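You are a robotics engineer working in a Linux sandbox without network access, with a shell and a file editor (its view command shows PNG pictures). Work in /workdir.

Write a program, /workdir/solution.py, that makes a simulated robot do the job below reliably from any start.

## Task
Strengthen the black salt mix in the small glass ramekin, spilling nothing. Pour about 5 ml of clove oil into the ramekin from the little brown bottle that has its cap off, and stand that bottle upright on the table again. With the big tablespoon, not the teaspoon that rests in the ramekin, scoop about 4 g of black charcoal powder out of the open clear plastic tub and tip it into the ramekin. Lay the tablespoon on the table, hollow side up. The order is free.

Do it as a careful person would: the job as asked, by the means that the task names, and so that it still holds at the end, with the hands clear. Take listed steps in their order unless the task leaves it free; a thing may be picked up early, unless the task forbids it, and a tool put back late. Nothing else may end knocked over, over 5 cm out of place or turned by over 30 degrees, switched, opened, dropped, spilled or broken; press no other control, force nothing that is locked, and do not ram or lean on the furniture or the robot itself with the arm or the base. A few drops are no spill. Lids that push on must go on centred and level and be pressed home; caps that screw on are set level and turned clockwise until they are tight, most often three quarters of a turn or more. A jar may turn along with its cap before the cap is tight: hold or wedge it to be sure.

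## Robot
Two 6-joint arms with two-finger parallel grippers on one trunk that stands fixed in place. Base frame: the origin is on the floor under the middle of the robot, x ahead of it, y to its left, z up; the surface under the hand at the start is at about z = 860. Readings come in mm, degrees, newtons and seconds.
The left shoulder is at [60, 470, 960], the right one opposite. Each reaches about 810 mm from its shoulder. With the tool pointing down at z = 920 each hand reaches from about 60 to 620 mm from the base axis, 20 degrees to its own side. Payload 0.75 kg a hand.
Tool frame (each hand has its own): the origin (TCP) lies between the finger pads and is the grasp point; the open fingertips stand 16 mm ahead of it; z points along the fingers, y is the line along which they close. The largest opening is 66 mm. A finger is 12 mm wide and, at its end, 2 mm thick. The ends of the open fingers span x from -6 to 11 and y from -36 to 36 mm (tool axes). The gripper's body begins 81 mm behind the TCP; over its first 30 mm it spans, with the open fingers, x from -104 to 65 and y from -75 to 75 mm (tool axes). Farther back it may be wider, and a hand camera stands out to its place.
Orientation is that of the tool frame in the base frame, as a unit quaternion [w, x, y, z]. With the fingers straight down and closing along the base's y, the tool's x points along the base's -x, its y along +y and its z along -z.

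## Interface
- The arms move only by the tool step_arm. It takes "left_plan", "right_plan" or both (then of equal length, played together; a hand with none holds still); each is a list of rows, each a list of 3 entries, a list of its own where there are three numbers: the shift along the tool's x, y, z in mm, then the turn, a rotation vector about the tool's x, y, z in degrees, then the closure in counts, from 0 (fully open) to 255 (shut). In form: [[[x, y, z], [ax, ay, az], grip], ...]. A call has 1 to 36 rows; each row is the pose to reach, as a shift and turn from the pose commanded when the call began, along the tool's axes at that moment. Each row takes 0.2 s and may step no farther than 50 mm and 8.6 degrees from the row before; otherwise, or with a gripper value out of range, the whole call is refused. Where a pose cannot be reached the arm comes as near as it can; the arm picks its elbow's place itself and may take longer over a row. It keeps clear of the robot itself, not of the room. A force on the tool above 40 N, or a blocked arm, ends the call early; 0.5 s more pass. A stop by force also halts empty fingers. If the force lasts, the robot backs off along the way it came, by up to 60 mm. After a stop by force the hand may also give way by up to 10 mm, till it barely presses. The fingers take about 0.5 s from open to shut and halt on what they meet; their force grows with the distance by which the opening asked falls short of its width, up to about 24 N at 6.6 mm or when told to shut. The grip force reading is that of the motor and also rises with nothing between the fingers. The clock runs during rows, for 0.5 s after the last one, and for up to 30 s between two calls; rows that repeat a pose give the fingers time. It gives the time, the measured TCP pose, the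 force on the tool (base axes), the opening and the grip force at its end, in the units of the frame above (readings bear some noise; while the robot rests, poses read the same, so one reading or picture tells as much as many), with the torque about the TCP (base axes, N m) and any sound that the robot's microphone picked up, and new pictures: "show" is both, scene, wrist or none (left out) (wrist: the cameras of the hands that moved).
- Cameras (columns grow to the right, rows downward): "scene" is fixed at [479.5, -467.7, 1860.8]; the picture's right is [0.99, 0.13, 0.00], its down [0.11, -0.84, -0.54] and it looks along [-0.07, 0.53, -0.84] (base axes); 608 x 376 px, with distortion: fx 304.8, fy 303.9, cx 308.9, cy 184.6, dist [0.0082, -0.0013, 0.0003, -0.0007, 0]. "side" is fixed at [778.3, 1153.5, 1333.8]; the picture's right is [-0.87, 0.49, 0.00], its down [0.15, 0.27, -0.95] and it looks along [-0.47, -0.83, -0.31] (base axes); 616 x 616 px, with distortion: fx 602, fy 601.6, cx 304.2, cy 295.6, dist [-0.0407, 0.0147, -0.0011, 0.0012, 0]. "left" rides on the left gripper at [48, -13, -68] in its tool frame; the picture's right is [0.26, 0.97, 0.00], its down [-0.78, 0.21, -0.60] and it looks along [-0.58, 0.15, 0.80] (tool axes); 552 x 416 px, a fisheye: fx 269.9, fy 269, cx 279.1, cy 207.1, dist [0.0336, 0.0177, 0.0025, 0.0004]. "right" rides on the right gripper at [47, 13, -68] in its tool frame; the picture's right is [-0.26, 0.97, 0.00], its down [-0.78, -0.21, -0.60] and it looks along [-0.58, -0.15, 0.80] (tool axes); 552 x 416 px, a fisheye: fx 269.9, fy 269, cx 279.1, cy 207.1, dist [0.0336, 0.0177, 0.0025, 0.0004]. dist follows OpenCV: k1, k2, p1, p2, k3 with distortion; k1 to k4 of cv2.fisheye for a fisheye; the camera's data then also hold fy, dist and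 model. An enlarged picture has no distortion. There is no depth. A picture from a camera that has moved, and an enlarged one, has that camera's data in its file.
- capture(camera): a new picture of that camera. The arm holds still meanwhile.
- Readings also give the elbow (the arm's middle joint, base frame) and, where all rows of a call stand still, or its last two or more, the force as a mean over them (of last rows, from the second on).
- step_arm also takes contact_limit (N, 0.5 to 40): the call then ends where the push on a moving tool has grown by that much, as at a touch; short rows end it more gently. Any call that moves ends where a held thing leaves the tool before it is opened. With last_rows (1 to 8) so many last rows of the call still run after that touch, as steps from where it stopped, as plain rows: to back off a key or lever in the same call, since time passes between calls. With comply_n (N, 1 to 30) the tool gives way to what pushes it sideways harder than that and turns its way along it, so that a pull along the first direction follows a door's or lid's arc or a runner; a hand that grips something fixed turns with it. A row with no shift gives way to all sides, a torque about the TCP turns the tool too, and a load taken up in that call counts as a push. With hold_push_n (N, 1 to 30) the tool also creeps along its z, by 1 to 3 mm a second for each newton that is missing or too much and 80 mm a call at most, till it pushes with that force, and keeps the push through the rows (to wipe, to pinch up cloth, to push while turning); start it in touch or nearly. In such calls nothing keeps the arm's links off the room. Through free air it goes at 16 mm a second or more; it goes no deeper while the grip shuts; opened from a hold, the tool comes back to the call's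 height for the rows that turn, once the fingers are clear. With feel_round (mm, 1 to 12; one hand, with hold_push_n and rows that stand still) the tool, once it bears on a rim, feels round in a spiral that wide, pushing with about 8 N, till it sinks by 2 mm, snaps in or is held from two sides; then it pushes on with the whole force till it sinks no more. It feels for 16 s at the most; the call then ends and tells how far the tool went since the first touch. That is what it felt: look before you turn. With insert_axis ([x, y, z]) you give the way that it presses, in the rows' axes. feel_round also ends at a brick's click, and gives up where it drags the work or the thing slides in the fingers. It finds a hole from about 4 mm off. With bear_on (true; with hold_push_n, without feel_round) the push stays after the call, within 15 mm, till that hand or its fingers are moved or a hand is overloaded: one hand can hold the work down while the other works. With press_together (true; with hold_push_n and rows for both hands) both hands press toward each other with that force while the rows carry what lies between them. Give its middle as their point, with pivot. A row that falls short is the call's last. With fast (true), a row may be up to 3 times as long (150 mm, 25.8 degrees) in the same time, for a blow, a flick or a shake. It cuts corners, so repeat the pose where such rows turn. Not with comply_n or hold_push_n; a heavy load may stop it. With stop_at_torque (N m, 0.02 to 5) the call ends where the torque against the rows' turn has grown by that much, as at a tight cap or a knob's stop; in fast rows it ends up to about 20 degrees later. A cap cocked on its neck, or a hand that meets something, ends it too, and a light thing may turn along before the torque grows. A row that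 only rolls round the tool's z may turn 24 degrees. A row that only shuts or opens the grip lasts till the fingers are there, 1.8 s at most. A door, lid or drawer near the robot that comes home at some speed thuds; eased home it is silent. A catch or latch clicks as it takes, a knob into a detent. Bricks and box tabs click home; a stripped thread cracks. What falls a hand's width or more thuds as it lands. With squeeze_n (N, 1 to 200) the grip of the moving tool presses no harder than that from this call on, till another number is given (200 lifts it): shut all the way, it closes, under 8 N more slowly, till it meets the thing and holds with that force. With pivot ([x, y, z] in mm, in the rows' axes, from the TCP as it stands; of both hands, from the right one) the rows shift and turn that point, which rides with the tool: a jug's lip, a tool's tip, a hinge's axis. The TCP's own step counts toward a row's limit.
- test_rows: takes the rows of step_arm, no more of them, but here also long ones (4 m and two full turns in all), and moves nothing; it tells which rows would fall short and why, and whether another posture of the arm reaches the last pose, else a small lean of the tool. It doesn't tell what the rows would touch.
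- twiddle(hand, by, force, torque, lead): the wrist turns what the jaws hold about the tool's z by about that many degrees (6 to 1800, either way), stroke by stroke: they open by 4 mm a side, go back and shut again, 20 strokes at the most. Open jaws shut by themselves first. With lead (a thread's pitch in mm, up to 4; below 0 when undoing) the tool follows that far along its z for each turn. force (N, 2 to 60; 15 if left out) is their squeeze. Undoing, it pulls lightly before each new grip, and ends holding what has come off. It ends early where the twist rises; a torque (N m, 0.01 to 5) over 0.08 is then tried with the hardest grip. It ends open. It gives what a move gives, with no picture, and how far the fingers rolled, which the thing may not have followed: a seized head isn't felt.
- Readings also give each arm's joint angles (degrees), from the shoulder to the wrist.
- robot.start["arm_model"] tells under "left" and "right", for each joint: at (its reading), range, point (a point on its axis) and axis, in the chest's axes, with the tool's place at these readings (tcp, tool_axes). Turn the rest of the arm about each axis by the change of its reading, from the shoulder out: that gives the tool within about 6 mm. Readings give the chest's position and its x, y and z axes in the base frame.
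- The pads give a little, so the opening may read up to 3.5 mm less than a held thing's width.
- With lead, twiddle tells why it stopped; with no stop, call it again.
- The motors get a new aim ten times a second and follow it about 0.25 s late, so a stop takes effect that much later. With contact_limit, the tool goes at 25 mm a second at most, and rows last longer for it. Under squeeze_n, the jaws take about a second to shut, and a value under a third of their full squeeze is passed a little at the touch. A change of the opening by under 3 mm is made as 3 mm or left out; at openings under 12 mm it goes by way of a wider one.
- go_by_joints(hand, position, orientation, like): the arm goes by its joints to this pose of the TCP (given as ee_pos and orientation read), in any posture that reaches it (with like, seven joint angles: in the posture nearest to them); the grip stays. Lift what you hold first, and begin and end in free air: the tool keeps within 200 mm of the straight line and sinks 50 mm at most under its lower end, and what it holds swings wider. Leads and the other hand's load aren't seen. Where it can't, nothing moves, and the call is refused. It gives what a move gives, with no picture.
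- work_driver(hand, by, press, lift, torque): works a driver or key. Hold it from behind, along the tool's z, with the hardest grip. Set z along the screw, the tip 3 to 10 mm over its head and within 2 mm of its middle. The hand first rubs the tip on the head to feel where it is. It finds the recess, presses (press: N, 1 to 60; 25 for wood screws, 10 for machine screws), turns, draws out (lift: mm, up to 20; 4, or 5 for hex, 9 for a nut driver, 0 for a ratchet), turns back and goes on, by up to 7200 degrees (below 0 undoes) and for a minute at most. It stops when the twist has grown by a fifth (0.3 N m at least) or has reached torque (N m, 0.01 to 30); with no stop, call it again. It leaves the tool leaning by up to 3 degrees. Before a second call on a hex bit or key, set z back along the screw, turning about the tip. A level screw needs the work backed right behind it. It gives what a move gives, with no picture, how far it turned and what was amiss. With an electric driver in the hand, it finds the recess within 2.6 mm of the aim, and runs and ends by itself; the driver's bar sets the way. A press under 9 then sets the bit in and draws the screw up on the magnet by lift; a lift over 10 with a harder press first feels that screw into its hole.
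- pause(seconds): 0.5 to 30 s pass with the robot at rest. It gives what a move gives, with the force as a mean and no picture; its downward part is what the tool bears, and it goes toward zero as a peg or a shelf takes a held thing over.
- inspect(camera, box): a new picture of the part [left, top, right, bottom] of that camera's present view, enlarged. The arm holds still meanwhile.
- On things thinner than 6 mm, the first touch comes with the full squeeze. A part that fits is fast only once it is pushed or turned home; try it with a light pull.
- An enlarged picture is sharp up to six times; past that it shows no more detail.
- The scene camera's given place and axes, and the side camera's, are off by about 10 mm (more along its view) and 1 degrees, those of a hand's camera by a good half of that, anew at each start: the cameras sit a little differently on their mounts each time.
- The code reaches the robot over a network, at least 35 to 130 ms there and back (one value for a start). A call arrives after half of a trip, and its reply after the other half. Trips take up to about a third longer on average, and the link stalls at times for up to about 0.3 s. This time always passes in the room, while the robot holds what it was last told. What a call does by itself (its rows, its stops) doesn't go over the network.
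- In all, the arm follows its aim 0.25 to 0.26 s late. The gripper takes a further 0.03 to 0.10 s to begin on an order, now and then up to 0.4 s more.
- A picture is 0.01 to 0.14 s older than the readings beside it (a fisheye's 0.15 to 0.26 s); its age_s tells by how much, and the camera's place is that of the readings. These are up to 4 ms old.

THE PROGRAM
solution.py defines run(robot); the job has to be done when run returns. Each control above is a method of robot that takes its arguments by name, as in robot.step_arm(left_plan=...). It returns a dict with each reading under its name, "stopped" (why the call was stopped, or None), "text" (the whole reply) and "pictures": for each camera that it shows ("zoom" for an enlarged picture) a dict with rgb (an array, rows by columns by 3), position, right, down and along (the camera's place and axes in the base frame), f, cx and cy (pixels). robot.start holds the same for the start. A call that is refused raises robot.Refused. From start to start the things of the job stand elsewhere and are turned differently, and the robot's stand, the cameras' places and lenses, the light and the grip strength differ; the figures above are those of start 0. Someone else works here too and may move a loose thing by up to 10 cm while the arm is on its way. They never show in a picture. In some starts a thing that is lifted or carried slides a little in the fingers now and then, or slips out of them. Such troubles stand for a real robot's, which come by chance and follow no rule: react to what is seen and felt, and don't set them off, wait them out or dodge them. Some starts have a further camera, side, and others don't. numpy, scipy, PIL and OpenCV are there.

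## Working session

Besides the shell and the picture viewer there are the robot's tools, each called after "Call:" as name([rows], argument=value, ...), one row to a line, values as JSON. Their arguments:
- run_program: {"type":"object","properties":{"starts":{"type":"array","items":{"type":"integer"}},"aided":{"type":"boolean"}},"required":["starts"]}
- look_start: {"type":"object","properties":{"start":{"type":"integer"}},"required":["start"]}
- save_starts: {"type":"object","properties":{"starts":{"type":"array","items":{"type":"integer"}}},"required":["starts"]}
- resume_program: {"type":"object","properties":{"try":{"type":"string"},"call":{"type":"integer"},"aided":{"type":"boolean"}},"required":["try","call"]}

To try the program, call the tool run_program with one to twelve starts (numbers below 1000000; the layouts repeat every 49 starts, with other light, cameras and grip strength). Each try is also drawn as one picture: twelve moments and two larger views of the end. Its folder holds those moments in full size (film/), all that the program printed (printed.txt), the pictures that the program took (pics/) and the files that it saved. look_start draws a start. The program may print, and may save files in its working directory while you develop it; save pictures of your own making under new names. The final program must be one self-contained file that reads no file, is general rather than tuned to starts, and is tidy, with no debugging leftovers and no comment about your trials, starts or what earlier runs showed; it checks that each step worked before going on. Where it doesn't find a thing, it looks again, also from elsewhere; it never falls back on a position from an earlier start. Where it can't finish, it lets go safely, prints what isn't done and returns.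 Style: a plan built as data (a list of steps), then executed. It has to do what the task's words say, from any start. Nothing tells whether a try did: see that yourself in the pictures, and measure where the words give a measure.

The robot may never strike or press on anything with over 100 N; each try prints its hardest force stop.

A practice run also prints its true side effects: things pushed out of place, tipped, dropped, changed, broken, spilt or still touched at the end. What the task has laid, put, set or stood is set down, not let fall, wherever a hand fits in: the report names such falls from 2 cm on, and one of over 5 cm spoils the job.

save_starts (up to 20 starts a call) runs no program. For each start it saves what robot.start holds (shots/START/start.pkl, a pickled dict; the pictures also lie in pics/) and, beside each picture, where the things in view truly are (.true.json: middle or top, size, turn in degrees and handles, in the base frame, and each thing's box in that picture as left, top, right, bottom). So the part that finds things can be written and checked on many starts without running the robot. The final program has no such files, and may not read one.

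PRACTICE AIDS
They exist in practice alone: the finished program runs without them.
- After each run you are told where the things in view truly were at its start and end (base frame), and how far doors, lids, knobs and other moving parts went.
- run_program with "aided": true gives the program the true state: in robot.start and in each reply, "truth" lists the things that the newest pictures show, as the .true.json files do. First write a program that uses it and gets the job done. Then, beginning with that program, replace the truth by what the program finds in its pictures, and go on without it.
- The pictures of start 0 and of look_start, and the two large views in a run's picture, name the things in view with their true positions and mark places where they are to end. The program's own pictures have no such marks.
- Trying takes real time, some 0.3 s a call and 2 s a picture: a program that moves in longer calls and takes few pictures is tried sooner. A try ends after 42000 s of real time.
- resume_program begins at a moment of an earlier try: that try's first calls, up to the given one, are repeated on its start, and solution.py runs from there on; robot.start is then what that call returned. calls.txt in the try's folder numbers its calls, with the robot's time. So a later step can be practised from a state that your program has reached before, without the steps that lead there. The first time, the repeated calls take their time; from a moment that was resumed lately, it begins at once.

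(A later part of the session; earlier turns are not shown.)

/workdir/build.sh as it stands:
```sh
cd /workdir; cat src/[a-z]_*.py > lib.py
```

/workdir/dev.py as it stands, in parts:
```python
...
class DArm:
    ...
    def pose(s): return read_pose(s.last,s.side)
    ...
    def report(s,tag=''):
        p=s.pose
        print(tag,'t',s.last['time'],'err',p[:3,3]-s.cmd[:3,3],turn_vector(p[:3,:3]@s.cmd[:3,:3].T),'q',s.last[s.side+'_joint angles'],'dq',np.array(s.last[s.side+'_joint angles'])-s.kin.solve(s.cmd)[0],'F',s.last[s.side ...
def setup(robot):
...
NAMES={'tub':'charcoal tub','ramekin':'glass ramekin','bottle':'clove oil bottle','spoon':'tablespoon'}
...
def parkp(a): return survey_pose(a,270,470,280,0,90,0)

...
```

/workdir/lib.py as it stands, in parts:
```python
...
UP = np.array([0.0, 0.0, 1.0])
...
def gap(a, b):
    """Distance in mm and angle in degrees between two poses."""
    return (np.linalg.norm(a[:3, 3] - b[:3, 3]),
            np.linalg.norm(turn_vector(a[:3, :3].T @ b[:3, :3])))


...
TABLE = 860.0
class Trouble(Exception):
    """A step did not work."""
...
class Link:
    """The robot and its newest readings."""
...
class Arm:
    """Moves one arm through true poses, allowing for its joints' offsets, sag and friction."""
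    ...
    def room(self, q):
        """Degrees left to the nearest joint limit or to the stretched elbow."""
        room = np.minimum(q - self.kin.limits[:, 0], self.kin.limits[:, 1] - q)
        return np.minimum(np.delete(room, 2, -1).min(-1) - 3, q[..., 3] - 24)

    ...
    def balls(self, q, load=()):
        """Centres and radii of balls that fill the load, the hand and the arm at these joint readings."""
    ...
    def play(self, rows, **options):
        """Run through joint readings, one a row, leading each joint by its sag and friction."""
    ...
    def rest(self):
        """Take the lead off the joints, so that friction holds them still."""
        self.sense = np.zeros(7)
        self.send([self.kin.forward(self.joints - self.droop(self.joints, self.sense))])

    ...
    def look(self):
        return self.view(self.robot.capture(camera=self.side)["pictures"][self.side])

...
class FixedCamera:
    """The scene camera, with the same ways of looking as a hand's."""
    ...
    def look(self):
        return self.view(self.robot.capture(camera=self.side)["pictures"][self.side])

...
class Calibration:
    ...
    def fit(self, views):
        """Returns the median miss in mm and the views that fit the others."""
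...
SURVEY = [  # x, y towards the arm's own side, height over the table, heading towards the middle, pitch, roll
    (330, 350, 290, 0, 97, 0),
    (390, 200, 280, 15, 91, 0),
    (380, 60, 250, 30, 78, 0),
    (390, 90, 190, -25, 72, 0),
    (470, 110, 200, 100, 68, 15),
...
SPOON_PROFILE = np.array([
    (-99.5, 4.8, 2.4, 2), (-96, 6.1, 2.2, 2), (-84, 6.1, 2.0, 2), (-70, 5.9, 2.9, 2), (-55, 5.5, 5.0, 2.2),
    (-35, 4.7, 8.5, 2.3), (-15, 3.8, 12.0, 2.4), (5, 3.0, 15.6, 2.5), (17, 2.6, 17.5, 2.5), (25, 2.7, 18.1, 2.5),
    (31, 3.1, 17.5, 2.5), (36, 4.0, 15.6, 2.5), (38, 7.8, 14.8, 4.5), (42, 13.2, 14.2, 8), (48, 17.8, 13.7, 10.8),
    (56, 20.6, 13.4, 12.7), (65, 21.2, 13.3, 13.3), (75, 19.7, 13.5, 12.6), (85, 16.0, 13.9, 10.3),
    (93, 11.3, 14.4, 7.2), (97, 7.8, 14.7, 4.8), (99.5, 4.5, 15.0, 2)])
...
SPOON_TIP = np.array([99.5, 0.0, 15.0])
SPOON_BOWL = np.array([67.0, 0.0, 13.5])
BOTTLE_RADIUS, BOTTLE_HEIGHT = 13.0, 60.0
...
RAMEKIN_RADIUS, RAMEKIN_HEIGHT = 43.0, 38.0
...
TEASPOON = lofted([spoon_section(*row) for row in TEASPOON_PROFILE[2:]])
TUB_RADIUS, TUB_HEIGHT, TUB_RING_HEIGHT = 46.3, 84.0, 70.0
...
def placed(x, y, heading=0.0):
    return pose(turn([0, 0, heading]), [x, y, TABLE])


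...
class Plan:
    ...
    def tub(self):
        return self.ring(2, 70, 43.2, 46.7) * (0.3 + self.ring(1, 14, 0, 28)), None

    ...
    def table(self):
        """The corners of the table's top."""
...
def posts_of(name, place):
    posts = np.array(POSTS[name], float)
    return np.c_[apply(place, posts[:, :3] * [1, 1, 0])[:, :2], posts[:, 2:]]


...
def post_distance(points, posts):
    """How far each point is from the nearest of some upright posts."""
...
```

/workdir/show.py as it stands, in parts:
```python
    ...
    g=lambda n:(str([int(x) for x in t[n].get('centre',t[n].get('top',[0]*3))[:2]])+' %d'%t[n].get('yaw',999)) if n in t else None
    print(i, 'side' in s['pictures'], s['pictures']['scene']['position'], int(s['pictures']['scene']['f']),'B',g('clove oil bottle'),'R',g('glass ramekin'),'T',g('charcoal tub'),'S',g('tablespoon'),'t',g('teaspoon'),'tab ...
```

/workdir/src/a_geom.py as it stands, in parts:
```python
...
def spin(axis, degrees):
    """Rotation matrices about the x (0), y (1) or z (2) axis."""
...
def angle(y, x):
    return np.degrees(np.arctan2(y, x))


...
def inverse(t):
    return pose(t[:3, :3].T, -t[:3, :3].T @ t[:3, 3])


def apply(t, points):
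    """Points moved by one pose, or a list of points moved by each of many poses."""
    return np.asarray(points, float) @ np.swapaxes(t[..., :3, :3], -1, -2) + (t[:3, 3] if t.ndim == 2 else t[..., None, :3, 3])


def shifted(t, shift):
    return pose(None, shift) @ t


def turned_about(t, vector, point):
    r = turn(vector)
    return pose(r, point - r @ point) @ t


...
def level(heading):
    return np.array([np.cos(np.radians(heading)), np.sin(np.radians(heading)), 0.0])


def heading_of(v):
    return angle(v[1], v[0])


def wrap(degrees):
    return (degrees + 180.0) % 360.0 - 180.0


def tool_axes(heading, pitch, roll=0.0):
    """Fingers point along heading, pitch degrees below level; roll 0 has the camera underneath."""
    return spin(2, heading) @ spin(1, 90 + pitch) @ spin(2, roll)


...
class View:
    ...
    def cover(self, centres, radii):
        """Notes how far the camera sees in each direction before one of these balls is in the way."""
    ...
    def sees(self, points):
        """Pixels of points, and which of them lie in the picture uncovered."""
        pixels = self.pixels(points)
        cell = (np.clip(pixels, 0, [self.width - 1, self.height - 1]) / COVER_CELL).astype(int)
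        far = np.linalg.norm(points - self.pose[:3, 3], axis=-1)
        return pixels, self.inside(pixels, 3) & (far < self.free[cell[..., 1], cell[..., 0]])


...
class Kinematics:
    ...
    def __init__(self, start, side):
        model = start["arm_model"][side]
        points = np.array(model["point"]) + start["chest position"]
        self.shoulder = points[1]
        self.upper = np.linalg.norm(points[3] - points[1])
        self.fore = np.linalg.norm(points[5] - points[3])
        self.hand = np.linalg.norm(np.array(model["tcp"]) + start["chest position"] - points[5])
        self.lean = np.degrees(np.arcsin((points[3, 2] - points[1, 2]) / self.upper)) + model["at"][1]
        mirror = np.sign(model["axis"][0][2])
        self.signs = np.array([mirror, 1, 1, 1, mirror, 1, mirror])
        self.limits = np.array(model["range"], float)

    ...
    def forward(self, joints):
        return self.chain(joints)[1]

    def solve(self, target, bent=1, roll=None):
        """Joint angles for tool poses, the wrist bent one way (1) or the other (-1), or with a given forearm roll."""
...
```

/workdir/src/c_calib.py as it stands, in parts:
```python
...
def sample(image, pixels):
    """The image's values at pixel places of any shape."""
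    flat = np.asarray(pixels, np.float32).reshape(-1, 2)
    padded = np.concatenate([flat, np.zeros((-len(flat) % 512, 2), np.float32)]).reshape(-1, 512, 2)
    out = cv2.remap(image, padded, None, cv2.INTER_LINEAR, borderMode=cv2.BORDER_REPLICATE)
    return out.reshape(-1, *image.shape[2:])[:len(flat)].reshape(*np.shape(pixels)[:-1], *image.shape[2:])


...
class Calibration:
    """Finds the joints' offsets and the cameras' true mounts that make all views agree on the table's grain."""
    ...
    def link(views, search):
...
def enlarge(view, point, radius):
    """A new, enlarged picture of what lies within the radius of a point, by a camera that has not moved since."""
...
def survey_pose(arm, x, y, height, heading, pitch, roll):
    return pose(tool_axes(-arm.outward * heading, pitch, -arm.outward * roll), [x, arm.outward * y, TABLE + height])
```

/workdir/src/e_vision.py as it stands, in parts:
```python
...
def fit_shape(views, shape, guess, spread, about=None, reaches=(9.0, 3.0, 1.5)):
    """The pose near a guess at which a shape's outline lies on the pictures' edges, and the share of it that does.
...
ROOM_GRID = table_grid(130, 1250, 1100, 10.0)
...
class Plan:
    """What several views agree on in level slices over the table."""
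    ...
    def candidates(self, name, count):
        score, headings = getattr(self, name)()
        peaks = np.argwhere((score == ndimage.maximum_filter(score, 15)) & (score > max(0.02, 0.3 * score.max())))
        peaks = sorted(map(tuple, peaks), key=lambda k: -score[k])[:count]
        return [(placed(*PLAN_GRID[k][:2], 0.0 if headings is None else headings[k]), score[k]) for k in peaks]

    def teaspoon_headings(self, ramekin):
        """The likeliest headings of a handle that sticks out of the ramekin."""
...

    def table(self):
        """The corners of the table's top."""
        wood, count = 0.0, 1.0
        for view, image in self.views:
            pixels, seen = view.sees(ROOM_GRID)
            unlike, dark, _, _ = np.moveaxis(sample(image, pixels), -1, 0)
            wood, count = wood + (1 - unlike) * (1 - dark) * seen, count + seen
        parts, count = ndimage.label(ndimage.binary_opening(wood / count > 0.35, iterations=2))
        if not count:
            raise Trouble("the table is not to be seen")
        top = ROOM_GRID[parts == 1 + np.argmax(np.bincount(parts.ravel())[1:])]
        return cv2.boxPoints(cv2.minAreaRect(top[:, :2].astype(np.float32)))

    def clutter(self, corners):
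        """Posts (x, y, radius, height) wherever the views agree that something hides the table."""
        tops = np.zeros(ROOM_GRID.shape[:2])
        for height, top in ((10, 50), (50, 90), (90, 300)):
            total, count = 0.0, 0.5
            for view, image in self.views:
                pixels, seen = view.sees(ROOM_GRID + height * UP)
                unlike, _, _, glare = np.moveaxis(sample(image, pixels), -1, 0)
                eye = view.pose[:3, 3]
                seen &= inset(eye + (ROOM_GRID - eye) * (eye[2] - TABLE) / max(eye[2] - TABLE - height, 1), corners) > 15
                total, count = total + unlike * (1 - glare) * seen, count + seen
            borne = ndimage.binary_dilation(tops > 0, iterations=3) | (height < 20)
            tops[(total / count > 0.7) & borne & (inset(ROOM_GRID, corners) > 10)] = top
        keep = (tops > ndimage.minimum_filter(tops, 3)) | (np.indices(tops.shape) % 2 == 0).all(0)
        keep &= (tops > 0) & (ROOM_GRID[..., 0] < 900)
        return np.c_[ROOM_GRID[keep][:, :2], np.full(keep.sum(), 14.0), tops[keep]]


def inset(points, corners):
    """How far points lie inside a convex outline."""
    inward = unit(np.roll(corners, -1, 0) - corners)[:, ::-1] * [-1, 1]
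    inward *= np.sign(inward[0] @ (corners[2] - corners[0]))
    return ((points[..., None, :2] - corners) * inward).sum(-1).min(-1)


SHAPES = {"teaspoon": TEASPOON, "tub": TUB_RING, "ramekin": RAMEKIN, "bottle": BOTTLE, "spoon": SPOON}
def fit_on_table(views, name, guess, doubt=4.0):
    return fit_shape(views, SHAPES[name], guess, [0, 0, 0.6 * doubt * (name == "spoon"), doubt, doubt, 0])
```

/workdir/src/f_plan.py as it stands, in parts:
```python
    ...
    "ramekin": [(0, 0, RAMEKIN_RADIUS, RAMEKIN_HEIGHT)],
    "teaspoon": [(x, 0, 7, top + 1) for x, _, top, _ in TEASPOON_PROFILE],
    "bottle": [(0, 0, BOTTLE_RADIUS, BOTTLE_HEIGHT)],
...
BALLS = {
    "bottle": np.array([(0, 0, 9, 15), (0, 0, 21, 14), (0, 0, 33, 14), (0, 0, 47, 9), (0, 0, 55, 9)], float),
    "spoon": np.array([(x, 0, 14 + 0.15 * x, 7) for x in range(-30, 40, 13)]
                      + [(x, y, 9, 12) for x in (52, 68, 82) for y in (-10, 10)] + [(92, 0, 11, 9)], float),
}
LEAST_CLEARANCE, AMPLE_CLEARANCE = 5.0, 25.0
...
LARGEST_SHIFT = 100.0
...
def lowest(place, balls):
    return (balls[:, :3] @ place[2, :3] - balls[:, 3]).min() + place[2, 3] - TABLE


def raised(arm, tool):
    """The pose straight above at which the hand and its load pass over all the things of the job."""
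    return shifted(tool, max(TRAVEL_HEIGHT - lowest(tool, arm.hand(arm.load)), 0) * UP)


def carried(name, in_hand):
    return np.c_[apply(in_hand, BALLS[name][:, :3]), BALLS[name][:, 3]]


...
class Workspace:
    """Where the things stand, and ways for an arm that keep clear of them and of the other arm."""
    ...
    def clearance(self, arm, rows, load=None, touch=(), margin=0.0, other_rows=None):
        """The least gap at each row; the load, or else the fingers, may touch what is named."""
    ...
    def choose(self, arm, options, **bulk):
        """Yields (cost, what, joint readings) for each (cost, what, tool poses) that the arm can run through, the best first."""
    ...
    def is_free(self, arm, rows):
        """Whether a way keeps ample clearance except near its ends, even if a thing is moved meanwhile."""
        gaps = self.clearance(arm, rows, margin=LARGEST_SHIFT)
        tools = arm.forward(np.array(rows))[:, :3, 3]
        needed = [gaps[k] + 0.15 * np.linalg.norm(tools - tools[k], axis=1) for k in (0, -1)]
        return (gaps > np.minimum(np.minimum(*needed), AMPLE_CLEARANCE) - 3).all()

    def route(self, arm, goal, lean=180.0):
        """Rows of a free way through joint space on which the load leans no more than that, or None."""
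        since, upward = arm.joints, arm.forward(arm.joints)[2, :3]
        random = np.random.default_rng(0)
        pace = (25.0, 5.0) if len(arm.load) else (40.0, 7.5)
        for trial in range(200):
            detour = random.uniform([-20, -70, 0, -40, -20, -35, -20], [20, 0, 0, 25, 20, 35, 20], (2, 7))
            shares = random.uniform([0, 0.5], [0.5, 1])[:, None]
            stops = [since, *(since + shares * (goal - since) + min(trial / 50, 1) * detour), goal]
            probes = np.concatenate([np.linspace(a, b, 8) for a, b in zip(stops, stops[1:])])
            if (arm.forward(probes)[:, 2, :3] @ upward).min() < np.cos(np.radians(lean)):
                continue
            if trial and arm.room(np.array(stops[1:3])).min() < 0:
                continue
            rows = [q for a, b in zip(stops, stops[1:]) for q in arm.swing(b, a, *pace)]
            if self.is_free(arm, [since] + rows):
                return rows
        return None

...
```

```bash
cd /workdir && python - <<'EOF'
p='src/f_plan.py'; s=open(p).read()
old=s[s.index("        gaps = self.clearance(arm, rows, margin=LARGEST_SHIFT)"):s.index("    def route(")]
new='''        tools = arm.forward(np.array(rows))[:, :3, 3]
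        for margin in (LARGEST_SHIFT, 0.0):
            gaps = self.clearance(arm, rows, margin=margin)
            needed = [gaps[k] + 0.15 * np.linalg.norm(tools - tools[k], axis=1) for k in (0, -1)]
            if (gaps < np.minimum(np.minimum(*needed), AMPLE_CLEARANCE) - 3).any():
                return False
        return True

'''
open(p,'w').write(s.replace(old,new))
EOF
cat > src/g_moves.py <<'EOF'


# ---------------------------------------------------------------- the poses of the job

LIP = np.array([7.7, 0.0, BOTTLE_HEIGHT])
BOTTLE_GRIP_HEIGHT = 20.0
POUR_TILT = 93.0

HANDLE_GRIP, HANDLE_PITCH = -48.0, 42.0
SPOON_HINGE, SPOON_KEEL = np.array([HANDLE_GRIP - 2, 0.0, 5.0]), np.array([66.0, 0.0, 0.0])
CARRY_PITCH = 25.0
TUB_MOUTH = 41.5


def backed(tool, distance):
    return tool @ pose(None, [0, 0, -distance])


def held_over(name, axes, point, spot, height):
    """A carried thing with one of its points plumb over a spot and its lowest part at a height."""
    place = pose(axes, spot - axes @ point)
    return shifted(place, (height - lowest(place, BALLS[name])) * UP)


def bottle_grasps(place):
    grips = [(pitch, pose(tool_axes(heading, pitch), place[:3, 3] + BOTTLE_GRIP_HEIGHT * UP))
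             for heading in range(0, 360, 3) for pitch in (40, 48, 56)]
    return [(pitch / 16, grip, [backed(grip, distance) for distance in (65, 40, 20, 0)]) for pitch, grip in grips]


def pouring(spot, heading, twist, lift, tilt):
    """The bottle tilted towards a heading, with its lip over a spot."""
    axes = spin(2, heading) @ spin(1, tilt) @ spin(2, twist)
    return held_over("bottle", axes, spin(2, -twist) @ LIP, spot, RAMEKIN_HEIGHT + lift)


def pours(spot, grip):
    """Ways to pour, all with the hand above the lip."""
    return [(how[2] / 12 + abs(how[1]) / 300, how, [pouring(spot, *how, tilt) @ grip for tilt in (0, 30, 55, 75, 90, 102)])
            for how in itertools.product(range(0, 360, 10), (-55, -28, 0, 28, 55), (9, 18, 30))]


def handle_grip(pitch, along=HANDLE_GRIP):
    """The tool in the axes of the lying spoon, its fingertips on the table on both sides of the handle."""
    axes = tool_axes(0, pitch)
    return pose(axes, [along, 0, 0] - axes @ [7 if pitch < 90 else -3, 0, 16])


def handle_raised(degrees):
    """The lying spoon with its handle lifted and its bowl still on the table."""
    return turned_about(np.eye(4), [0, degrees, 0], SPOON_KEEL)


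def pivoting(place, degrees):
    """The tool that has lifted the handle of a lying spoon without turning, so that the spoon swings in the fingers."""
    return place @ shifted(handle_grip(HANDLE_PITCH), apply(handle_raised(degrees), SPOON_HINGE) - SPOON_HINGE)


def from_above(tool):
    return [shifted(tool, height * UP) for height in (50, 20, 0)]


def dipped(tub, heading, out, height, least=CARRY_PITCH):
    """The spoon with its tip that far out from the tub's middle, as flat as the near rim lets it lie."""
    run, rise = out + TUB_MOUTH, TUB_HEIGHT - height
    far = np.hypot(run, rise)
    below = SPOON_TIP[2] - np.interp(SPOON_TIP[0] - far, SPOON_PROFILE[:, 0], SPOON_PROFILE[:, 2] - SPOON_PROFILE[:, 3])
    axes = spin(2, heading) @ spin(1, max(angle(rise, run) + angle(below + 8, far), least))
    return pose(axes, tub[:3, 3] + out * level(heading) + height * UP - axes @ SPOON_TIP)


def scooping(tub, heading, entry, floor):
    """The spoon from over the tub down into the powder, on to the far wall, up along it and out."""
    stops = [(22, 115), (16, 88, 36), (entry + 2, 58, 44), (entry, 36), (entry + 14, floor), (30, floor),
             (31, floor + 14), (30, 48), (28, 68), (25, 90), (22, 115)]
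    return [dipped(tub, heading, *stop) for stop in stops]


def scoops(tub, grip):
    return [(entry / 10, (heading, entry), [place @ grip for place in scooping(tub, heading, entry, 9)])
            for heading in range(-150, 151, 6) for entry in (6, 14)]


def tipping(spot, rim, heading, pitch, roll, lift):
    """The spoon turned step by step until its load has slid off over a spot."""
    edge = SPOON_TIP - [abs(roll) / 9, roll / 11, 1]
    return [held_over("spoon", spin(2, heading) @ spin(1, CARRY_PITCH + share * (pitch - CARRY_PITCH)) @ spin(0, share * roll),
                      edge, spot, rim + lift) for share in np.linspace(0, 1, 7)]


def tips(spot, rim, grip):
    ends = [(pitch, side * roll) for pitch, roll in ((25, 125), (45, 115), (65, 105)) for side in (-1, 1)] + [(100, 0)]
    return [(lift / 12 + pitch / 80, (heading, pitch, roll, lift),
             [place @ grip for place in tipping(spot, rim, heading, pitch, roll, lift)])
            for heading in range(-150, 151, 10) for pitch, roll in ends for lift in (8, 18)]
EOF
sh build.sh
cat > fake.py <<'EOF'
"""offline planning checks: layouts from shots/, no robot"""
from dev import *
class FR:
    def __init__(s,st): s.start=st
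def layout(i):
    t={}
    for f in glob.glob(f'/workdir/shots/{i}/pics/*.true.json'):
        for th in json.load(open(f))['things']:
            if 'centre' in th: t[th['name']]=th
            elif 'top' in th: t.setdefault(th['name'],th)
    P={n:placed(*t[k]['centre'][:2],t[k]['yaw']*(n=='spoon')) for n,k in NAMES.items()}; P['teaspoon']=placed(*P['ramekin'][:2,3],74)
    tab=t.get('oak table',{}).get('top') or [712,-236]; x,y=tab[:2]
    return P,np.array([(x+84,y-139,100,200),(x+84,y+100,36,145),(x+93,y+820,36,280)],float),np.array([(x-470,y-350),(x+400,y-350),(x+400,y+950),(x-470,y+950)])
def fake(i):
    s=pickle.load(open(f'/workdir/shots/{i}/start.pkl','rb')); robot=FR(s); link=Link(robot); link.reply=dict(s); arms=[Arm(link,k) for k in('right','left')]
    W=Workspace(arms); W.places,W.clutter,W.corners=layout(i)
    for a in arms: put(a,a.solve(parkp(a)))
    return arms[0],arms[1],W
def put(a,q,w=None):
    a.link.reply[a.side+'_joint angles']=list(q)
    if w is not None: a.link.reply[a.side+'_width']=w
EOF
cat > t3.py <<'EOF'
from fake import *
import time
for i in range(36):
    R,L,W=fake(i); t=time.time(); out=''
    spot=W.places['ramekin'][:3,3]-10*level(74); S=W.places.pop('spoon')
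    for a in (R,L):
        put(a,a.joints,10); out+=' | %s %d %d'%(a.side[0],np.linalg.norm((W.places['tub'][:3,3]-a.kin.shoulder)[:2]),np.linalg.norm((spot-a.kin.shoulder)[:2]))
        for pv in (0,15,30,42):
            grip=inverse(handle_raised(pv))@pivoting(np.eye(4),pv); load=carried('spoon',inverse(grip))
            s=next(W.choose(a,scoops(W.places['tub'],grip),load=load,touch=('tub','table')),None); p=next(W.choose(a,tips(spot,38,grip),load=load),None)
            out+=' %s/%s'%('%.1f'%s[0] if s else '---','%.1f'%p[0] if p else '---')
        W.places['spoon']=S; put(a,a.joints,34)
        g=next(W.choose(a,[(0,0,[raised(a,S@handle_grip(42))]+from_above(S@handle_grip(42))+[pivoting(S,20),pivoting(S,42)])],touch=('spoon','table')),None); del W.places['spoon']
        out+=' G'+('%.1f'%g[0] if g else '---')
    print('%2d'%i,out,'%.1fs'%(time.time()-t))
EOF
export OMP_NUM_THREADS=1; python t3.py
```

```text
 0  | r 603 767 ---/--- 0.7/2.1 0.8/2.1 0.8/2.1 G--- | l 572 535 0.7/2.0 0.7/2.0 0.8/2.1 0.8/2.1 G--- 1.1s
 1  | r 449 556 0.7/2.1 0.7/2.1 0.8/2.1 0.8/2.1 G0.4 | l 566 483 0.7/2.0 0.7/2.0 0.8/2.1 0.8/2.1 G--- 1.4s
 2  | r 466 510 0.7/2.0 0.7/2.0 0.8/2.1 0.8/2.1 G--- | l 675 527 ---/2.0 ---/2.0 0.8/2.1 0.8/2.1 G--- 1.4s
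 3  | r 440 580 0.7/2.0 0.7/2.0 0.7/2.1 0.8/2.1 G0.4 | l 754 510 ---/2.0 ---/2.0 ---/2.1 2.2/2.1 G--- 1.4s
 4  | r 455 636 0.7/2.0 0.7/2.0 0.8/2.1 0.8/2.1 G--- | l 661 647 ---/2.0 ---/2.0 0.8/2.1 0.8/2.1 G--- 1.2s
 5  | r 655 788 1.3/3.1 1.3/2.1 0.8/2.1 0.8/2.1 G0.4 | l 436 462 0.7/2.0 0.7/2.0 0.8/2.1 0.8/2.1 G--- 1.3s
 6  | r 418 604 0.7/2.0 0.7/2.1 0.8/2.1 0.8/2.1 G--- | l 637 537 ---/2.0 1.2/2.0 0.8/2.1 0.8/2.1 G--- 1.3s
 7  | r 625 670 ---/2.0 0.7/2.0 0.8/2.1 0.8/2.1 G--- | l 819 610 ---/2.0 ---/2.0 ---/2.1 ---/2.1 G--- 1.2s
 8  | r 460 675 0.7/2.0 0.7/2.0 0.7/2.1 0.8/2.1 G--- | l 714 610 ---/2.0 ---/2.0 ---/2.1 0.8/2.1 G--- 1.2s
 9  | r 441 589 0.7/2.0 0.7/2.0 0.7/2.1 0.8/2.1 G--- | l 678 521 ---/2.0 ---/2.0 0.8/2.1 0.8/2.1 G--- 1.4s
10  | r 601 734 ---/2.0 0.7/2.0 0.8/2.1 0.8/2.1 G--- | l 679 560 ---/2.0 ---/2.0 0.8/2.1 0.8/2.1 G--- 1.2s
11  | r 675 881 ---/--- ---/--- 0.8/--- 0.8/2.2 G0.4 | l 671 528 ---/2.0 ---/2.0 0.8/2.1 0.8/2.1 G--- 1.1s
12  | r 737 770 ---/3.0 ---/2.0 ---/2.1 1.2/2.1 G0.5 | l 715 596 ---/2.0 ---/2.0 ---/2.1 0.8/2.1 G--- 1.2s
13  | r 669 733 ---/2.0 ---/2.0 0.8/2.1 0.8/2.2 G--- | l 649 560 ---/2.0 1.8/2.0 0.8/2.1 0.8/2.1 G--- 1.2s
14  | r 559 705 0.7/2.0 0.7/2.0 0.8/2.1 0.8/2.1 G--- | l 653 583 ---/2.0 2.2/2.0 0.8/2.1 0.8/2.1 G--- 1.2s
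15  | r 731 758 1.3/2.1 1.3/2.0 1.3/1.9 0.8/1.9 G0.4 | l 670 482 ---/2.0 ---/2.0 0.8/2.1 0.8/2.1 G--- 1.2s
16  | r 684 660 ---/2.0 ---/2.0 0.8/2.1 0.8/2.1 G--- | l 896 693 ---/2.0 ---/2.0 ---/2.1 ---/2.1 G--- 1.1s
17  | r 750 770 ---/--- ---/2.1 ---/2.1 2.0/2.1 G0.4 | l 695 533 ---/2.0 ---/2.0 1.3/2.1 0.8/2.1 G0.4 1.1s
18  | r 475 613 0.7/2.0 0.7/2.1 0.8/2.1 0.8/2.1 G0.4 | l 593 548 1.7/2.0 0.7/2.0 0.8/2.1 0.8/2.1 G--- 1.3s
19  | r 663 687 ---/2.0 ---/2.0 0.8/2.1 0.8/2.1 G--- | l 728 550 ---/2.0 ---/2.0 ---/2.1 0.9/2.1 G0.4 1.2s
20  | r 573 650 0.7/2.0 0.7/2.0 0.8/2.1 0.8/2.1 G0.4 | l 678 503 ---/2.0 ---/2.0 0.8/2.1 0.8/2.1 G--- 1.3s
21  | r 590 772 1.2/3.0 0.7/2.1 0.8/2.1 0.8/1.9 G0.4 | l 495 473 0.7/2.0 0.7/2.0 0.8/2.1 0.8/2.1 G--- 1.3s
22  | r 706 678 ---/2.0 ---/2.0 1.8/2.1 0.8/2.1 G0.4 | l 687 539 ---/2.0 ---/2.0 0.9/2.1 0.8/2.1 G--- 1.3s
23  | r 703 805 ---/--- ---/2.2 1.8/2.1 0.8/2.2 G0.4 | l 560 510 0.7/2.0 0.7/2.0 0.8/2.1 0.8/2.1 G--- 1.1s
24  | r 561 743 0.7/2.0 0.7/2.1 0.8/2.1 0.8/2.1 G--- | l 618 553 ---/2.0 0.7/2.0 0.8/2.1 0.8/2.1 G--- 1.2s
25  | r 850 832 1.4/2.0 1.4/1.9 1.4/1.8 1.4/1.9 G--- | l 656 494 ---/2.0 ---/2.0 0.8/2.1 0.8/2.1 G--- 1.2s
26  | r 493 582 0.7/2.0 0.7/2.0 0.7/2.1 0.8/2.1 G0.4 | l 757 597 ---/2.0 ---/2.0 ---/2.1 2.6/2.1 G--- 1.2s
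27  | r 581 708 0.9/2.0 0.7/2.0 0.8/2.1 0.8/2.1 G0.4 | l 845 647 ---/2.0 ---/2.0 ---/2.1 ---/2.1 G--- 1.1s
28  | r 650 834 ---/--- 1.9/--- 0.8/2.1 0.8/2.2 G--- | l 631 553 ---/2.0 0.8/2.0 0.8/2.1 0.8/2.1 G--- 1.1s
29  | r 629 697 ---/2.0 0.7/2.0 0.8/2.1 0.8/2.1 G--- | l 776 640 ---/2.0 ---/2.0 ---/2.1 ---/2.1 G--- 1.1s
30  | r 463 591 0.7/2.0 0.7/2.0 0.7/2.1 0.8/2.1 G0.4 | l 796 696 ---/2.0 ---/2.0 ---/2.1 ---/2.1 G--- 1.2s
31  | r 565 744 0.7/2.0 0.7/2.0 0.8/2.1 0.8/2.1 G0.4 | l 634 552 ---/2.0 0.9/2.0 0.8/2.1 0.8/2.1 G--- 1.1s
32  | r 552 577 0.7/2.0 0.7/2.0 0.8/2.1 0.8/2.1 G0.8 | l 756 593 ---/2.0 ---/2.0 ---/2.1 ---/2.1 G--- 1.3s
33  | r 646 665 ---/2.0 1.6/2.0 0.8/2.1 0.8/2.1 G--- | l 810 619 ---/2.0 ---/2.0 ---/2.1 ---/2.1 G--- 1.2s
34  | r 662 653 ---/2.0 ---/2.0 0.8/2.1 0.8/2.1 G0.5 | l 891 667 ---/2.0 ---/2.0 ---/2.1 ---/2.1 G--- 1.1s
35  | r 568 757 0.7/2.3 0.7/2.1 0.8/2.1 0.8/1.8 G--- | l 568 542 0.7/2.0 0.7/2.0 0.8/2.1 0.8/2.1 G--- 1.2s
```

```bash
cd /workdir && python - <<'EOF'
from fake import *
for i in range(36):
    R,L,W=fake(i)
    print(i,*[(a.kin.shoulder,round(a.kin.upper,1),round(a.kin.fore,1),round(a.kin.hand,1),round(a.kin.lean,2)) for a in (R,L)] if i in(0,1,5,15,21,25,35) else [round(a.kin.upper+a.kin.fore+a.kin.hand) for a in (R,L)])
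R,L,W=fake(25); print(R.robot.start['arm_model']['right']); a=R;pv=0;del W.places['spoon'];put(a,a.joints,10)
grip=inverse(handle_raised(pv))@pivoting(np.eye(4),pv); load=carried('spoon',inverse(grip))
s=next(W.choose(a,scoops(W.places['tub'],grip),load=load,touch=('tub','table')),None);print(s)
EOF
```

```text
0 (array([  60.1, -470. ,  960. ]), np.float64(305.8), np.float64(300.0), np.float64(199.7), np.float64(78.77)) (array([ 60.1, 470. , 960. ]), np.float64(305.9), np.float64(300.0), np.float64(199.7), np.float64(78.78))
1 (array([  60. , -469.9,  959.9]), np.float64(305.9), np.float64(300.0), np.float64(199.7), np.float64(78.78)) (array([ 60. , 470.1, 959.9]), np.float64(305.8), np.float64(300.0), np.float64(199.7), np.float64(78.77))
2 806 806
3 806 806
4 806 806
5 (array([  59.9, -470.1,  960. ]), np.float64(305.9), np.float64(300.0), np.float64(199.7), np.float64(62.76)) (array([ 59.9, 469.9, 960. ]), np.float64(305.8), np.float64(300.0), np.float64(199.8), np.float64(78.77))
6 806 805
7 806 806
8 806 806
9 806 806
10 806 806
11 806 806
12 806 806
13 806 806
14 806 806
15 (array([  60.1, -469.9,  959.9]), np.float64(305.8), np.float64(300.0), np.float64(199.8), np.float64(62.64)) (array([ 60.1, 470.1, 959.9]), np.float64(305.9), np.float64(300.0), np.float64(199.7), np.float64(78.53))
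16 806 806
17 806 806
18 806 806
19 806 806
20 806 806
21 (array([  59.8, -470. ,  959.9]), np.float64(305.8), np.float64(300.0), np.float64(199.7), np.float64(62.68)) (array([ 59.8, 470. , 959.9]), np.float64(305.9), np.float64(300.0), np.float64(199.8), np.float64(74.05))
22 806 806
23 806 806
24 806 806
25 (array([  60. , -470.2,  960.1]), np.float64(305.9), np.float64(300.0), np.float64(199.7), np.float64(62.76)) (array([ 60. , 469.8, 960.1]), np.float64(305.8), np.float64(300.0), np.float64(199.7), np.float64(78.78))
26 806 806
27 805 806
28 806 806
29 806 806
30 806 806
31 806 806
32 806 806
33 806 806
34 806 806
35 (array([  60., -470.,  960.]), np.float64(305.8), np.float64(300.0), np.float64(199.7), np.float64(62.65)) (array([ 60., 470., 960.]), np.float64(305.8), np.float64(300.0), np.float64(199.8), np.float64(78.77))
{'at': [0.03, -19.23, 0.0, 90.72, -0.13, 108.94, 0.15], 'range': [[-175.0, 175.0], [-104.0, 70.0], [0.0, 0.0], [2.0, 178.0], [-175.0, 175.0], [-105.0, 126.0], [-175.0, 175.0]], 'point': [[60.0, -470.0, -48.1], [60.0, -470.0, 0.0], [60.0, -470.0, 0.0], [17.4, -470.0, 302.9], [207.1, -469.9, 366.4], [301.9, -469.9, 398.1], [301.1, -470.1, 293.4]], 'axis': [[0.0, 0.0, 1.0], [-0.0006, 1.0, 0.0], [0.0, 0.0, 0.0], [-0.0006, 1.0, 0.0], [0.9483, 0.0006, 0.3174], [0.0001, 1.0, -0.0022], [-0.0076, -0.0022, -1.0]], 'slides': [False, False, False, False, False, False, False], 'tcp': [300.5, -470.3, 198.4], 'tool_axes': [[-1.0, 0.0036, 0.0068], [0.0036, 1.0, -0.0022], [-0.0068, -0.0022, -1.0]]}
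(np.float64(1.3729454582420597), (48, 6), array([[ 47.15,  40.72,   0.  ,  27.24,   0.33,  89.05,  -0.79],
       [ 47.21,  41.32,   0.  ,  27.24,   0.17,  99.44,  -0.75],
       [ 47.25,  42.87,   0.  ,  27.24,   0.04, 107.15,  -0.74],
       [ 47.28,  44.4 ,   0.  ,  27.24,  -0.06, 112.73,  -0.74],
       [ 47.32,  46.63,   0.  ,  27.24,  -0.11, 114.86,  -0.72],
       [ 47.31,  46.69,   0.  ,  27.24,  -0.06, 110.78,  -0.71],
       [ 47.28,  45.78,   0.  ,  27.24,   0.03, 105.06,  -0.72],
       [ 47.2 ,  44.95,   0.  ,  27.24,   0.22,  92.12,  -0.76],
       [ 47.16,  44.5 ,   0.  ,  27.24,   0.33,  85.27,  -0.8 ],
       [ 47.15,  42.71,   0.  ,  27.24,   0.33,  87.06,  -0.8 ],
       [ 47.15,  40.72,   0.  ,  27.24,   0.33,  89.05,  -0.79]]))
```

```bash
cd /workdir && python - <<'EOF'
p='src/a_geom.py'; s=open(p).read()
s=s.replace('''        self.lean = np.degrees(np.arcsin((points[3, 2] - points[1, 2]) / self.upper)) + model["at"][1]
        mirror = np.sign(model["axis"][0][2])
''','''        mirror, upper = np.sign(model["axis"][0][2]), points[3] - points[1]
        self.lean = angle(upper[2], upper @ level(mirror * model["at"][0])) + model["at"][1]
''')
open(p,'w').write(s)
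EOF
sh build.sh; export OMP_NUM_THREADS=1; sed -i 's/for i in range(36)/for i in (5,15,21,25,35)/' t3.py; python t3.py
python - <<'EOF'
from fake import *
# why no direct grasp?
for i in (0,2,4,8,9,14,24):
    R,L,W=fake(i); S=W.places['spoon']; t=S@handle_grip(42)
    print(i,round(wrap(heading_of(S[:3,0])-heading_of(S[:3,3]-R.kin.shoulder))),[(R.solve(t,b),round(R.room(R.solve(t,b)))) for b in(1,-1)])
EOF
```

```text
 5  | r 655 788 ---/--- ---/2.1 0.8/2.1 0.8/2.1 G0.4 | l 436 462 0.7/2.0 0.7/2.0 0.8/2.1 0.8/2.1 G--- 1.2s
15  | r 731 758 ---/2.1 ---/2.0 ---/2.1 1.0/2.1 G0.4 | l 670 482 ---/2.0 ---/2.0 0.8/2.1 0.8/2.1 G--- 1.2s
21  | r 590 772 1.6/--- 0.7/2.1 0.8/2.1 0.8/2.1 G0.4 | l 495 473 0.7/2.0 0.7/2.0 0.8/2.1 0.8/2.1 G--- 1.2s
25  | r 850 832 ---/--- ---/--- ---/2.1 ---/2.2 G--- | l 656 494 ---/2.0 ---/2.0 0.8/2.1 0.8/2.1 G--- 1.1s
35  | r 568 757 0.7/3.1 0.7/2.1 0.8/2.1 0.8/2.1 G--- | l 568 542 0.7/2.0 0.7/2.0 0.8/2.1 0.8/2.1 G--- 1.2s
0 -115 [(array([ 39.69,  74.6 ,   0.  ,  11.23, -41.72, 122.14, 116.74]), -13), (array([  39.69,   74.6 ,    0.  ,   11.23,  138.28, -122.14,  -63.26]), -20)]
2 134 [(array([  18.17,   34.97,    0.  ,   87.75,   20.93,  100.92, -156.14]), 16), (array([  18.17,   34.97,    0.  ,   87.75, -159.07, -100.92,   23.86]), 1)]
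4 -153 [(array([ 34.25,  55.55,   0.  ,  48.12, -15.49, 121.97, 159.56]), 1), (array([  34.25,   55.55,    0.  ,   48.12,  164.51, -121.97,  -20.44]), -20)]
8 -72 [(array([ 37.36,  31.64,   0.  ,  93.95, -50.87,  71.82, 121.91]), 35), (array([ 37.36,  31.64,   0.  ,  93.95, 129.13, -71.82, -58.09]), 30)]
9 -118 [(array([ 49.67,  74.14,   0.  ,  11.23, -40.23, 125.08, 119.97]), -13), (array([  49.67,   74.14,    0.  ,   11.23,  139.77, -125.08,  -60.03]), -23)]
14 -144 [(array([ 35.68,  74.91,   0.  ,  11.22, -27.89, 135.21, 141.1 ]), -13), (array([  35.68,   74.91,    0.  ,   11.22,  152.11, -135.21,  -38.9 ]), -33)]
24 -119 [(array([ 46.38,  50.71,   0.  ,  57.62, -31.94, 107.99, 137.49]), 15), (array([  46.38,   50.71,    0.  ,   57.62,  148.06, -107.99,  -42.51]), -6)]
```

```bash
cd /workdir && python - <<'EOF'
p='src/g_moves.py'; s=open(p).read()
s=s.replace('''HANDLE_GRIP, HANDLE_PITCH = -48.0, 42.0
SPOON_HINGE, SPOON_KEEL = np.array([HANDLE_GRIP - 2, 0.0, 5.0]), np.array([66.0, 0.0, 0.0])
''','''HANDLE_GRIP = -46.0
PINCH = np.array([3.5, 0.0, 11.5])
SPOON_KEEL = np.array([(x, 0, top - depth) for x, _, top, depth in SPOON_PROFILE])
''')
old=s[s.index('def handle_grip('):s.index('def dipped(')]
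new='''def handle_grip(pitch):
    """The tool in the axes of the lying spoon, its fingertips just over the table on both sides of the handle."""
    axes = tool_axes(0, pitch)
    return pose(axes, [HANDLE_GRIP, 0, 0.5] - axes @ [7 if pitch < 90 else -3, 0, 16])


def slant_of(grip):
    return angle(-grip[2, 2], grip[0, 2])


def swung(grip, slant):
    """The grip after the spoon has swung between the fingers until they are at this angle to it."""
    return turned_about(grip, [0, slant - slant_of(grip), 0], apply(grip, PINCH))


def propped(grip, slant, pitch):
    """The tool at this pitch and at this angle to a spoon whose bowl rests on the table."""
    lifted = turned_about(np.eye(4), [0, pitch - slant, 0], SPOON_BOWL)
    return shifted(lifted, -apply(lifted, SPOON_KEEL)[:, 2].min() * UP) @ swung(grip, slant)


def straightening(pitch, last_pitch):
    """The tool as it lifts the handle, so that the loosely held spoon swings into line with the fingers."""
    return [propped(handle_grip(pitch), (1 - share) * pitch, pitch + share * (last_pitch - pitch)) for share in np.linspace(0, 1, 7)[1:]]


def from_above(tool):
    return [shifted(tool, height * UP) for height in (45, 20, 0)]


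def spoon_grasps(place, straighten):
    return [(abs(pitch - 42) / 100 + last_pitch / 30, (pitch, last_pitch),
             [place @ tool for tool in from_above(handle_grip(pitch)) + straighten * straightening(pitch, last_pitch)])
            for pitch in range(42, 139, 12) for last_pitch in ((42, 52) if straighten else (0,))]


def laying(grip, pitch):
    """The tool as it sets the bowl on the table and lowers the handle."""
    slant = slant_of(grip)
    tools = [propped(grip, now, max(slant, pitch)) for now in np.linspace(slant, max(slant, pitch), 5)]
    return from_above(tools[0]) + tools[1:]


'''
s=s.replace(old,new).replace('np.interp(SPOON_TIP[0] - far, SPOON_PROFILE[:, 0], SPOON_PROFILE[:, 2] - SPOON_PROFILE[:, 3])','np.interp(SPOON_TIP[0] - far, SPOON_KEEL[:, 0], SPOON_KEEL[:, 2])')
open(p,'w').write(s)

p='src/e_vision.py'; s=open(p).read()
s=s.replace('''    def clutter(self, corners):
        """Posts (x, y, radius, height) wherever the views agree that something hides the table."""''','''    def heights(self, corners):
        """How high things may stand wherever the views agree that something hides the table."""''')
old=s[s.index("        keep = (tops > ndimage.minimum_filter"):s.index("def inset(")]
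s=s.replace(old,"        return tops\n\n\n")
open(p,'w').write(s)
EOF
cat > src/h_eyes.py <<'EOF'


# ---------------------------------------------------------------- looking

THINGS = ("tub", "ramekin", "bottle", "spoon")
ENOUGH_SUPPORT = 0.42
REACH = 800.0
PARK = (270, 470, 280, 0, 90, 0)
LOOKOUTS = [(340, 230, 280, 12, 92, 0), (300, 400, 290, 10, 98, 0), (430, 300, 260, 45, 95, 0), (400, 190, 270, -35, 100, 0)]


class Eyes:
    """Keeps the workspace's knowledge of the things up to date."""

    def __init__(self, robot, space):
        self.space, self.arms = space, space.arms
        self.scene = FixedCamera(robot, "scene")
        self.tops = None

    def uncover(self, view, postures=None):
        parts = [arm.balls(arm.joints if postures is None else postures[k]) for k, arm in enumerate(self.arms)]
        view.cover(*(np.concatenate(group) for group in zip(*parts)))
        return view

    def go(self, arm, lookout):
        goal = arm.solve(survey_pose(arm, *lookout))
        if np.abs(goal - arm.joints).max() > 3:
            way = self.space.route(arm, goal)
            if not way:
                raise Trouble(f"the {arm.side} arm has no free way")
            arm.play(way)
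            arm.rest()

    def overview(self):
        wide = self.scene.look()
        return [wide] + [enlarge(wide, np.array([470, y, TABLE]), 200) for y in (-180, 180)]

    def survey(self):
        """Looks at the table from many sides, to calibrate the arms and cameras and to learn what stands on it."""
        for arm in self.arms:
            self.go(arm, PARK)
        views = self.overview()
        postures = [[arm.joints for arm in self.arms]] * len(views)
        for mover in self.arms:
            for lookout in SURVEY:
                self.go(mover, lookout)
                views.append(mover.look())
                postures.append([arm.joints for arm in self.arms])
            self.go(mover, PARK)
        miss, fitting = Calibration(self.arms, self.scene).fit(views[1:])
        if miss > 1.0 or min(sum(view.arm is arm for view in fitting) for arm in self.arms) < 5:
            raise Trouble("the cameras do not agree on the table")
        views[0].pose = self.scene.outlook().pose
        plan = Plan([self.uncover(view, posture) for view, posture in zip(views, postures)])
        self.space.corners = plan.table()
        self.tops = plan.heights(self.space.corners)

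    def close_ups(self, name, place, cameras=None):
        """New pictures of a thing by all the cameras that see enough of its place."""
        points = apply(place, np.vstack(SHAPES[name]))
        views = []
        for camera in cameras or [self.scene, *self.arms]:
            outlook = self.uncover(camera.outlook())
            seen = points[outlook.sees(points)[1]]
            if len(seen) > 0.45 * len(points):
                middle = (seen.min(0) + seen.max(0)) / 2
                radius = np.linalg.norm(seen - middle, axis=1).max() + 18
                near = np.linalg.norm(middle - outlook.pose[:3, 3]) < 1.8 * radius
                views.append(self.uncover(camera.look() if near else enlarge(outlook, middle, radius)))
        return views

    def recognise(self, name, guess, cameras=None):
        """The place of a thing near a guess and how sure that is; None if no camera sees the place."""
        views = self.close_ups(name, guess, cameras)
        if not views:
            return guess, None
        for _ in range(3):
            place, support = fit_on_table(views, name, guess)
            if gap(place, guess)[0] < 3:
                break
            guess = place
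        return place, support

    def note(self, name, place):
        places = self.space.places
        if name == "ramekin" and "teaspoon" in places:
            places["teaspoon"] = pose(places["teaspoon"][:3, :3], place[:3, 3])
        places[name] = place

    def missing(self, name):
        """Looks at one thing with all cameras and at the others with the scene's; returns those that are not where they were."""
        gone = []
        for thing in THINGS:
            if thing in self.space.places:
                place, support = self.recognise(thing, self.space.places[thing], None if thing == name else [self.scene])
                if support is not None and support > ENOUGH_SUPPORT:
                    self.note(thing, place)
                elif support is not None or thing == name:
                    gone.append(thing)
        return gone

    def identify(self, plan, name):
        """The best of the places that look like the thing, or None."""
        found = []
        for guess, score in plan.candidates(name, 12):
            near = min(np.linalg.norm((guess[:3, 3] - arm.kin.shoulder)[:2]) for arm in self.arms) < REACH
            if near and inset(guess[:3, 3], self.space.corners) > 0 and len(found) < 5:
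                place, support = self.recognise(name, guess)
                found.append((support or 0.0, score, place))
                if found[-1][0] > 0.5 and (name != "bottle" or score > 0.35):
                    break
        found = [(support + 0.5 * score, place) for support, score, place in found if support > ENOUGH_SUPPORT]
        return max(found, key=lambda item: item[0])[1] if found else None

    def find_teaspoon(self, plan):
        ramekin = self.space.places["ramekin"]
        views = [self.uncover(enlarge(view, ramekin[:3, 3] + 45 * UP, 115)) for view, _ in plan.views
                 if view.model and view.sees(ramekin[:3, 3] + 45 * UP)[1]]
        fits = [fit_shape(views, TEASPOON, placed(*ramekin[:2, 3], heading), [0, 1, 3, 2, 2, 0])
                for heading in Plan(views).teaspoon_headings(ramekin)] if views else []
        if fits:
            self.space.places["teaspoon"] = placed(*ramekin[:2, 3], heading_of(max(fits, key=lambda fit: fit[1])[0][:3, 0]))

    def search(self, names):
        """Finds things anew, looking from one place after another with the hands that are empty."""
        names, free = list(names), [arm for arm in self.arms if not len(arm.load)]
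        for lookout in LOOKOUTS:
            for arm in free:
                room = self.space.clearance(arm, [arm.solve(survey_pose(arm, *lookout))])[0]
                self.go(arm, lookout if room > AMPLE_CLEARANCE else PARK)
            plan = Plan([self.uncover(view) for view in self.overview() + [arm.look() for arm in free]])
            for name in list(names):
                place = self.identify(plan, name)
                if place is not None:
                    self.note(name, place)
                    names.remove(name)
                    if name == "ramekin":
                        self.find_teaspoon(plan)
            if not names:
                return self.note_clutter(plan)
        raise Trouble("not to be found: " + ", ".join(names))

    def note_clutter(self, plan):
        """Keeps as obstacles what still hides the table and is none of the things of the job."""
        known = np.vstack([posts_of(name, place) for name, place in self.space.places.items()])
        self.tops *= (post_distance(ROOM_GRID, known) > 45) & ~plan.bare()
        keep = (self.tops > ndimage.minimum_filter(self.tops, 3)) | (np.indices(self.tops.shape) % 2 == 0).all(0)
        keep &= (self.tops > 0) & (ROOM_GRID[..., 0] < 900)
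        self.space.clutter = np.c_[ROOM_GRID[keep][:, :2], np.full(keep.sum(), 14.0), ndimage.maximum_filter(self.tops, 5)[keep]]
EOF
python - <<'EOF'
p='/workdir/src/e_vision.py'; s=open(p).read()
old=s[s.index("    def table(self):"):s.index("        if not count:\n            raise Trouble(\"the table is not")]
new='''    def bare(self):
        """Where the views show bare wood."""
        wood, count = 0.0, 1.0
        for view, image in self.views:
            pixels, seen = view.sees(ROOM_GRID)
            unlike, dark, _, _ = np.moveaxis(sample(image, pixels), -1, 0)
            wood, count = wood + (1 - unlike) * (1 - dark) * seen, count + seen
        return wood / count > 0.35

    def table(self):
        """The corners of the table's top."""
        parts, count = ndimage.label(ndimage.binary_opening(self.bare(), iterations=2))
'''
open(p,'w').write(s.replace(old,new))
EOF
cd /workdir; sh build.sh; python -c "import lib"
```

```text
(no output)
```

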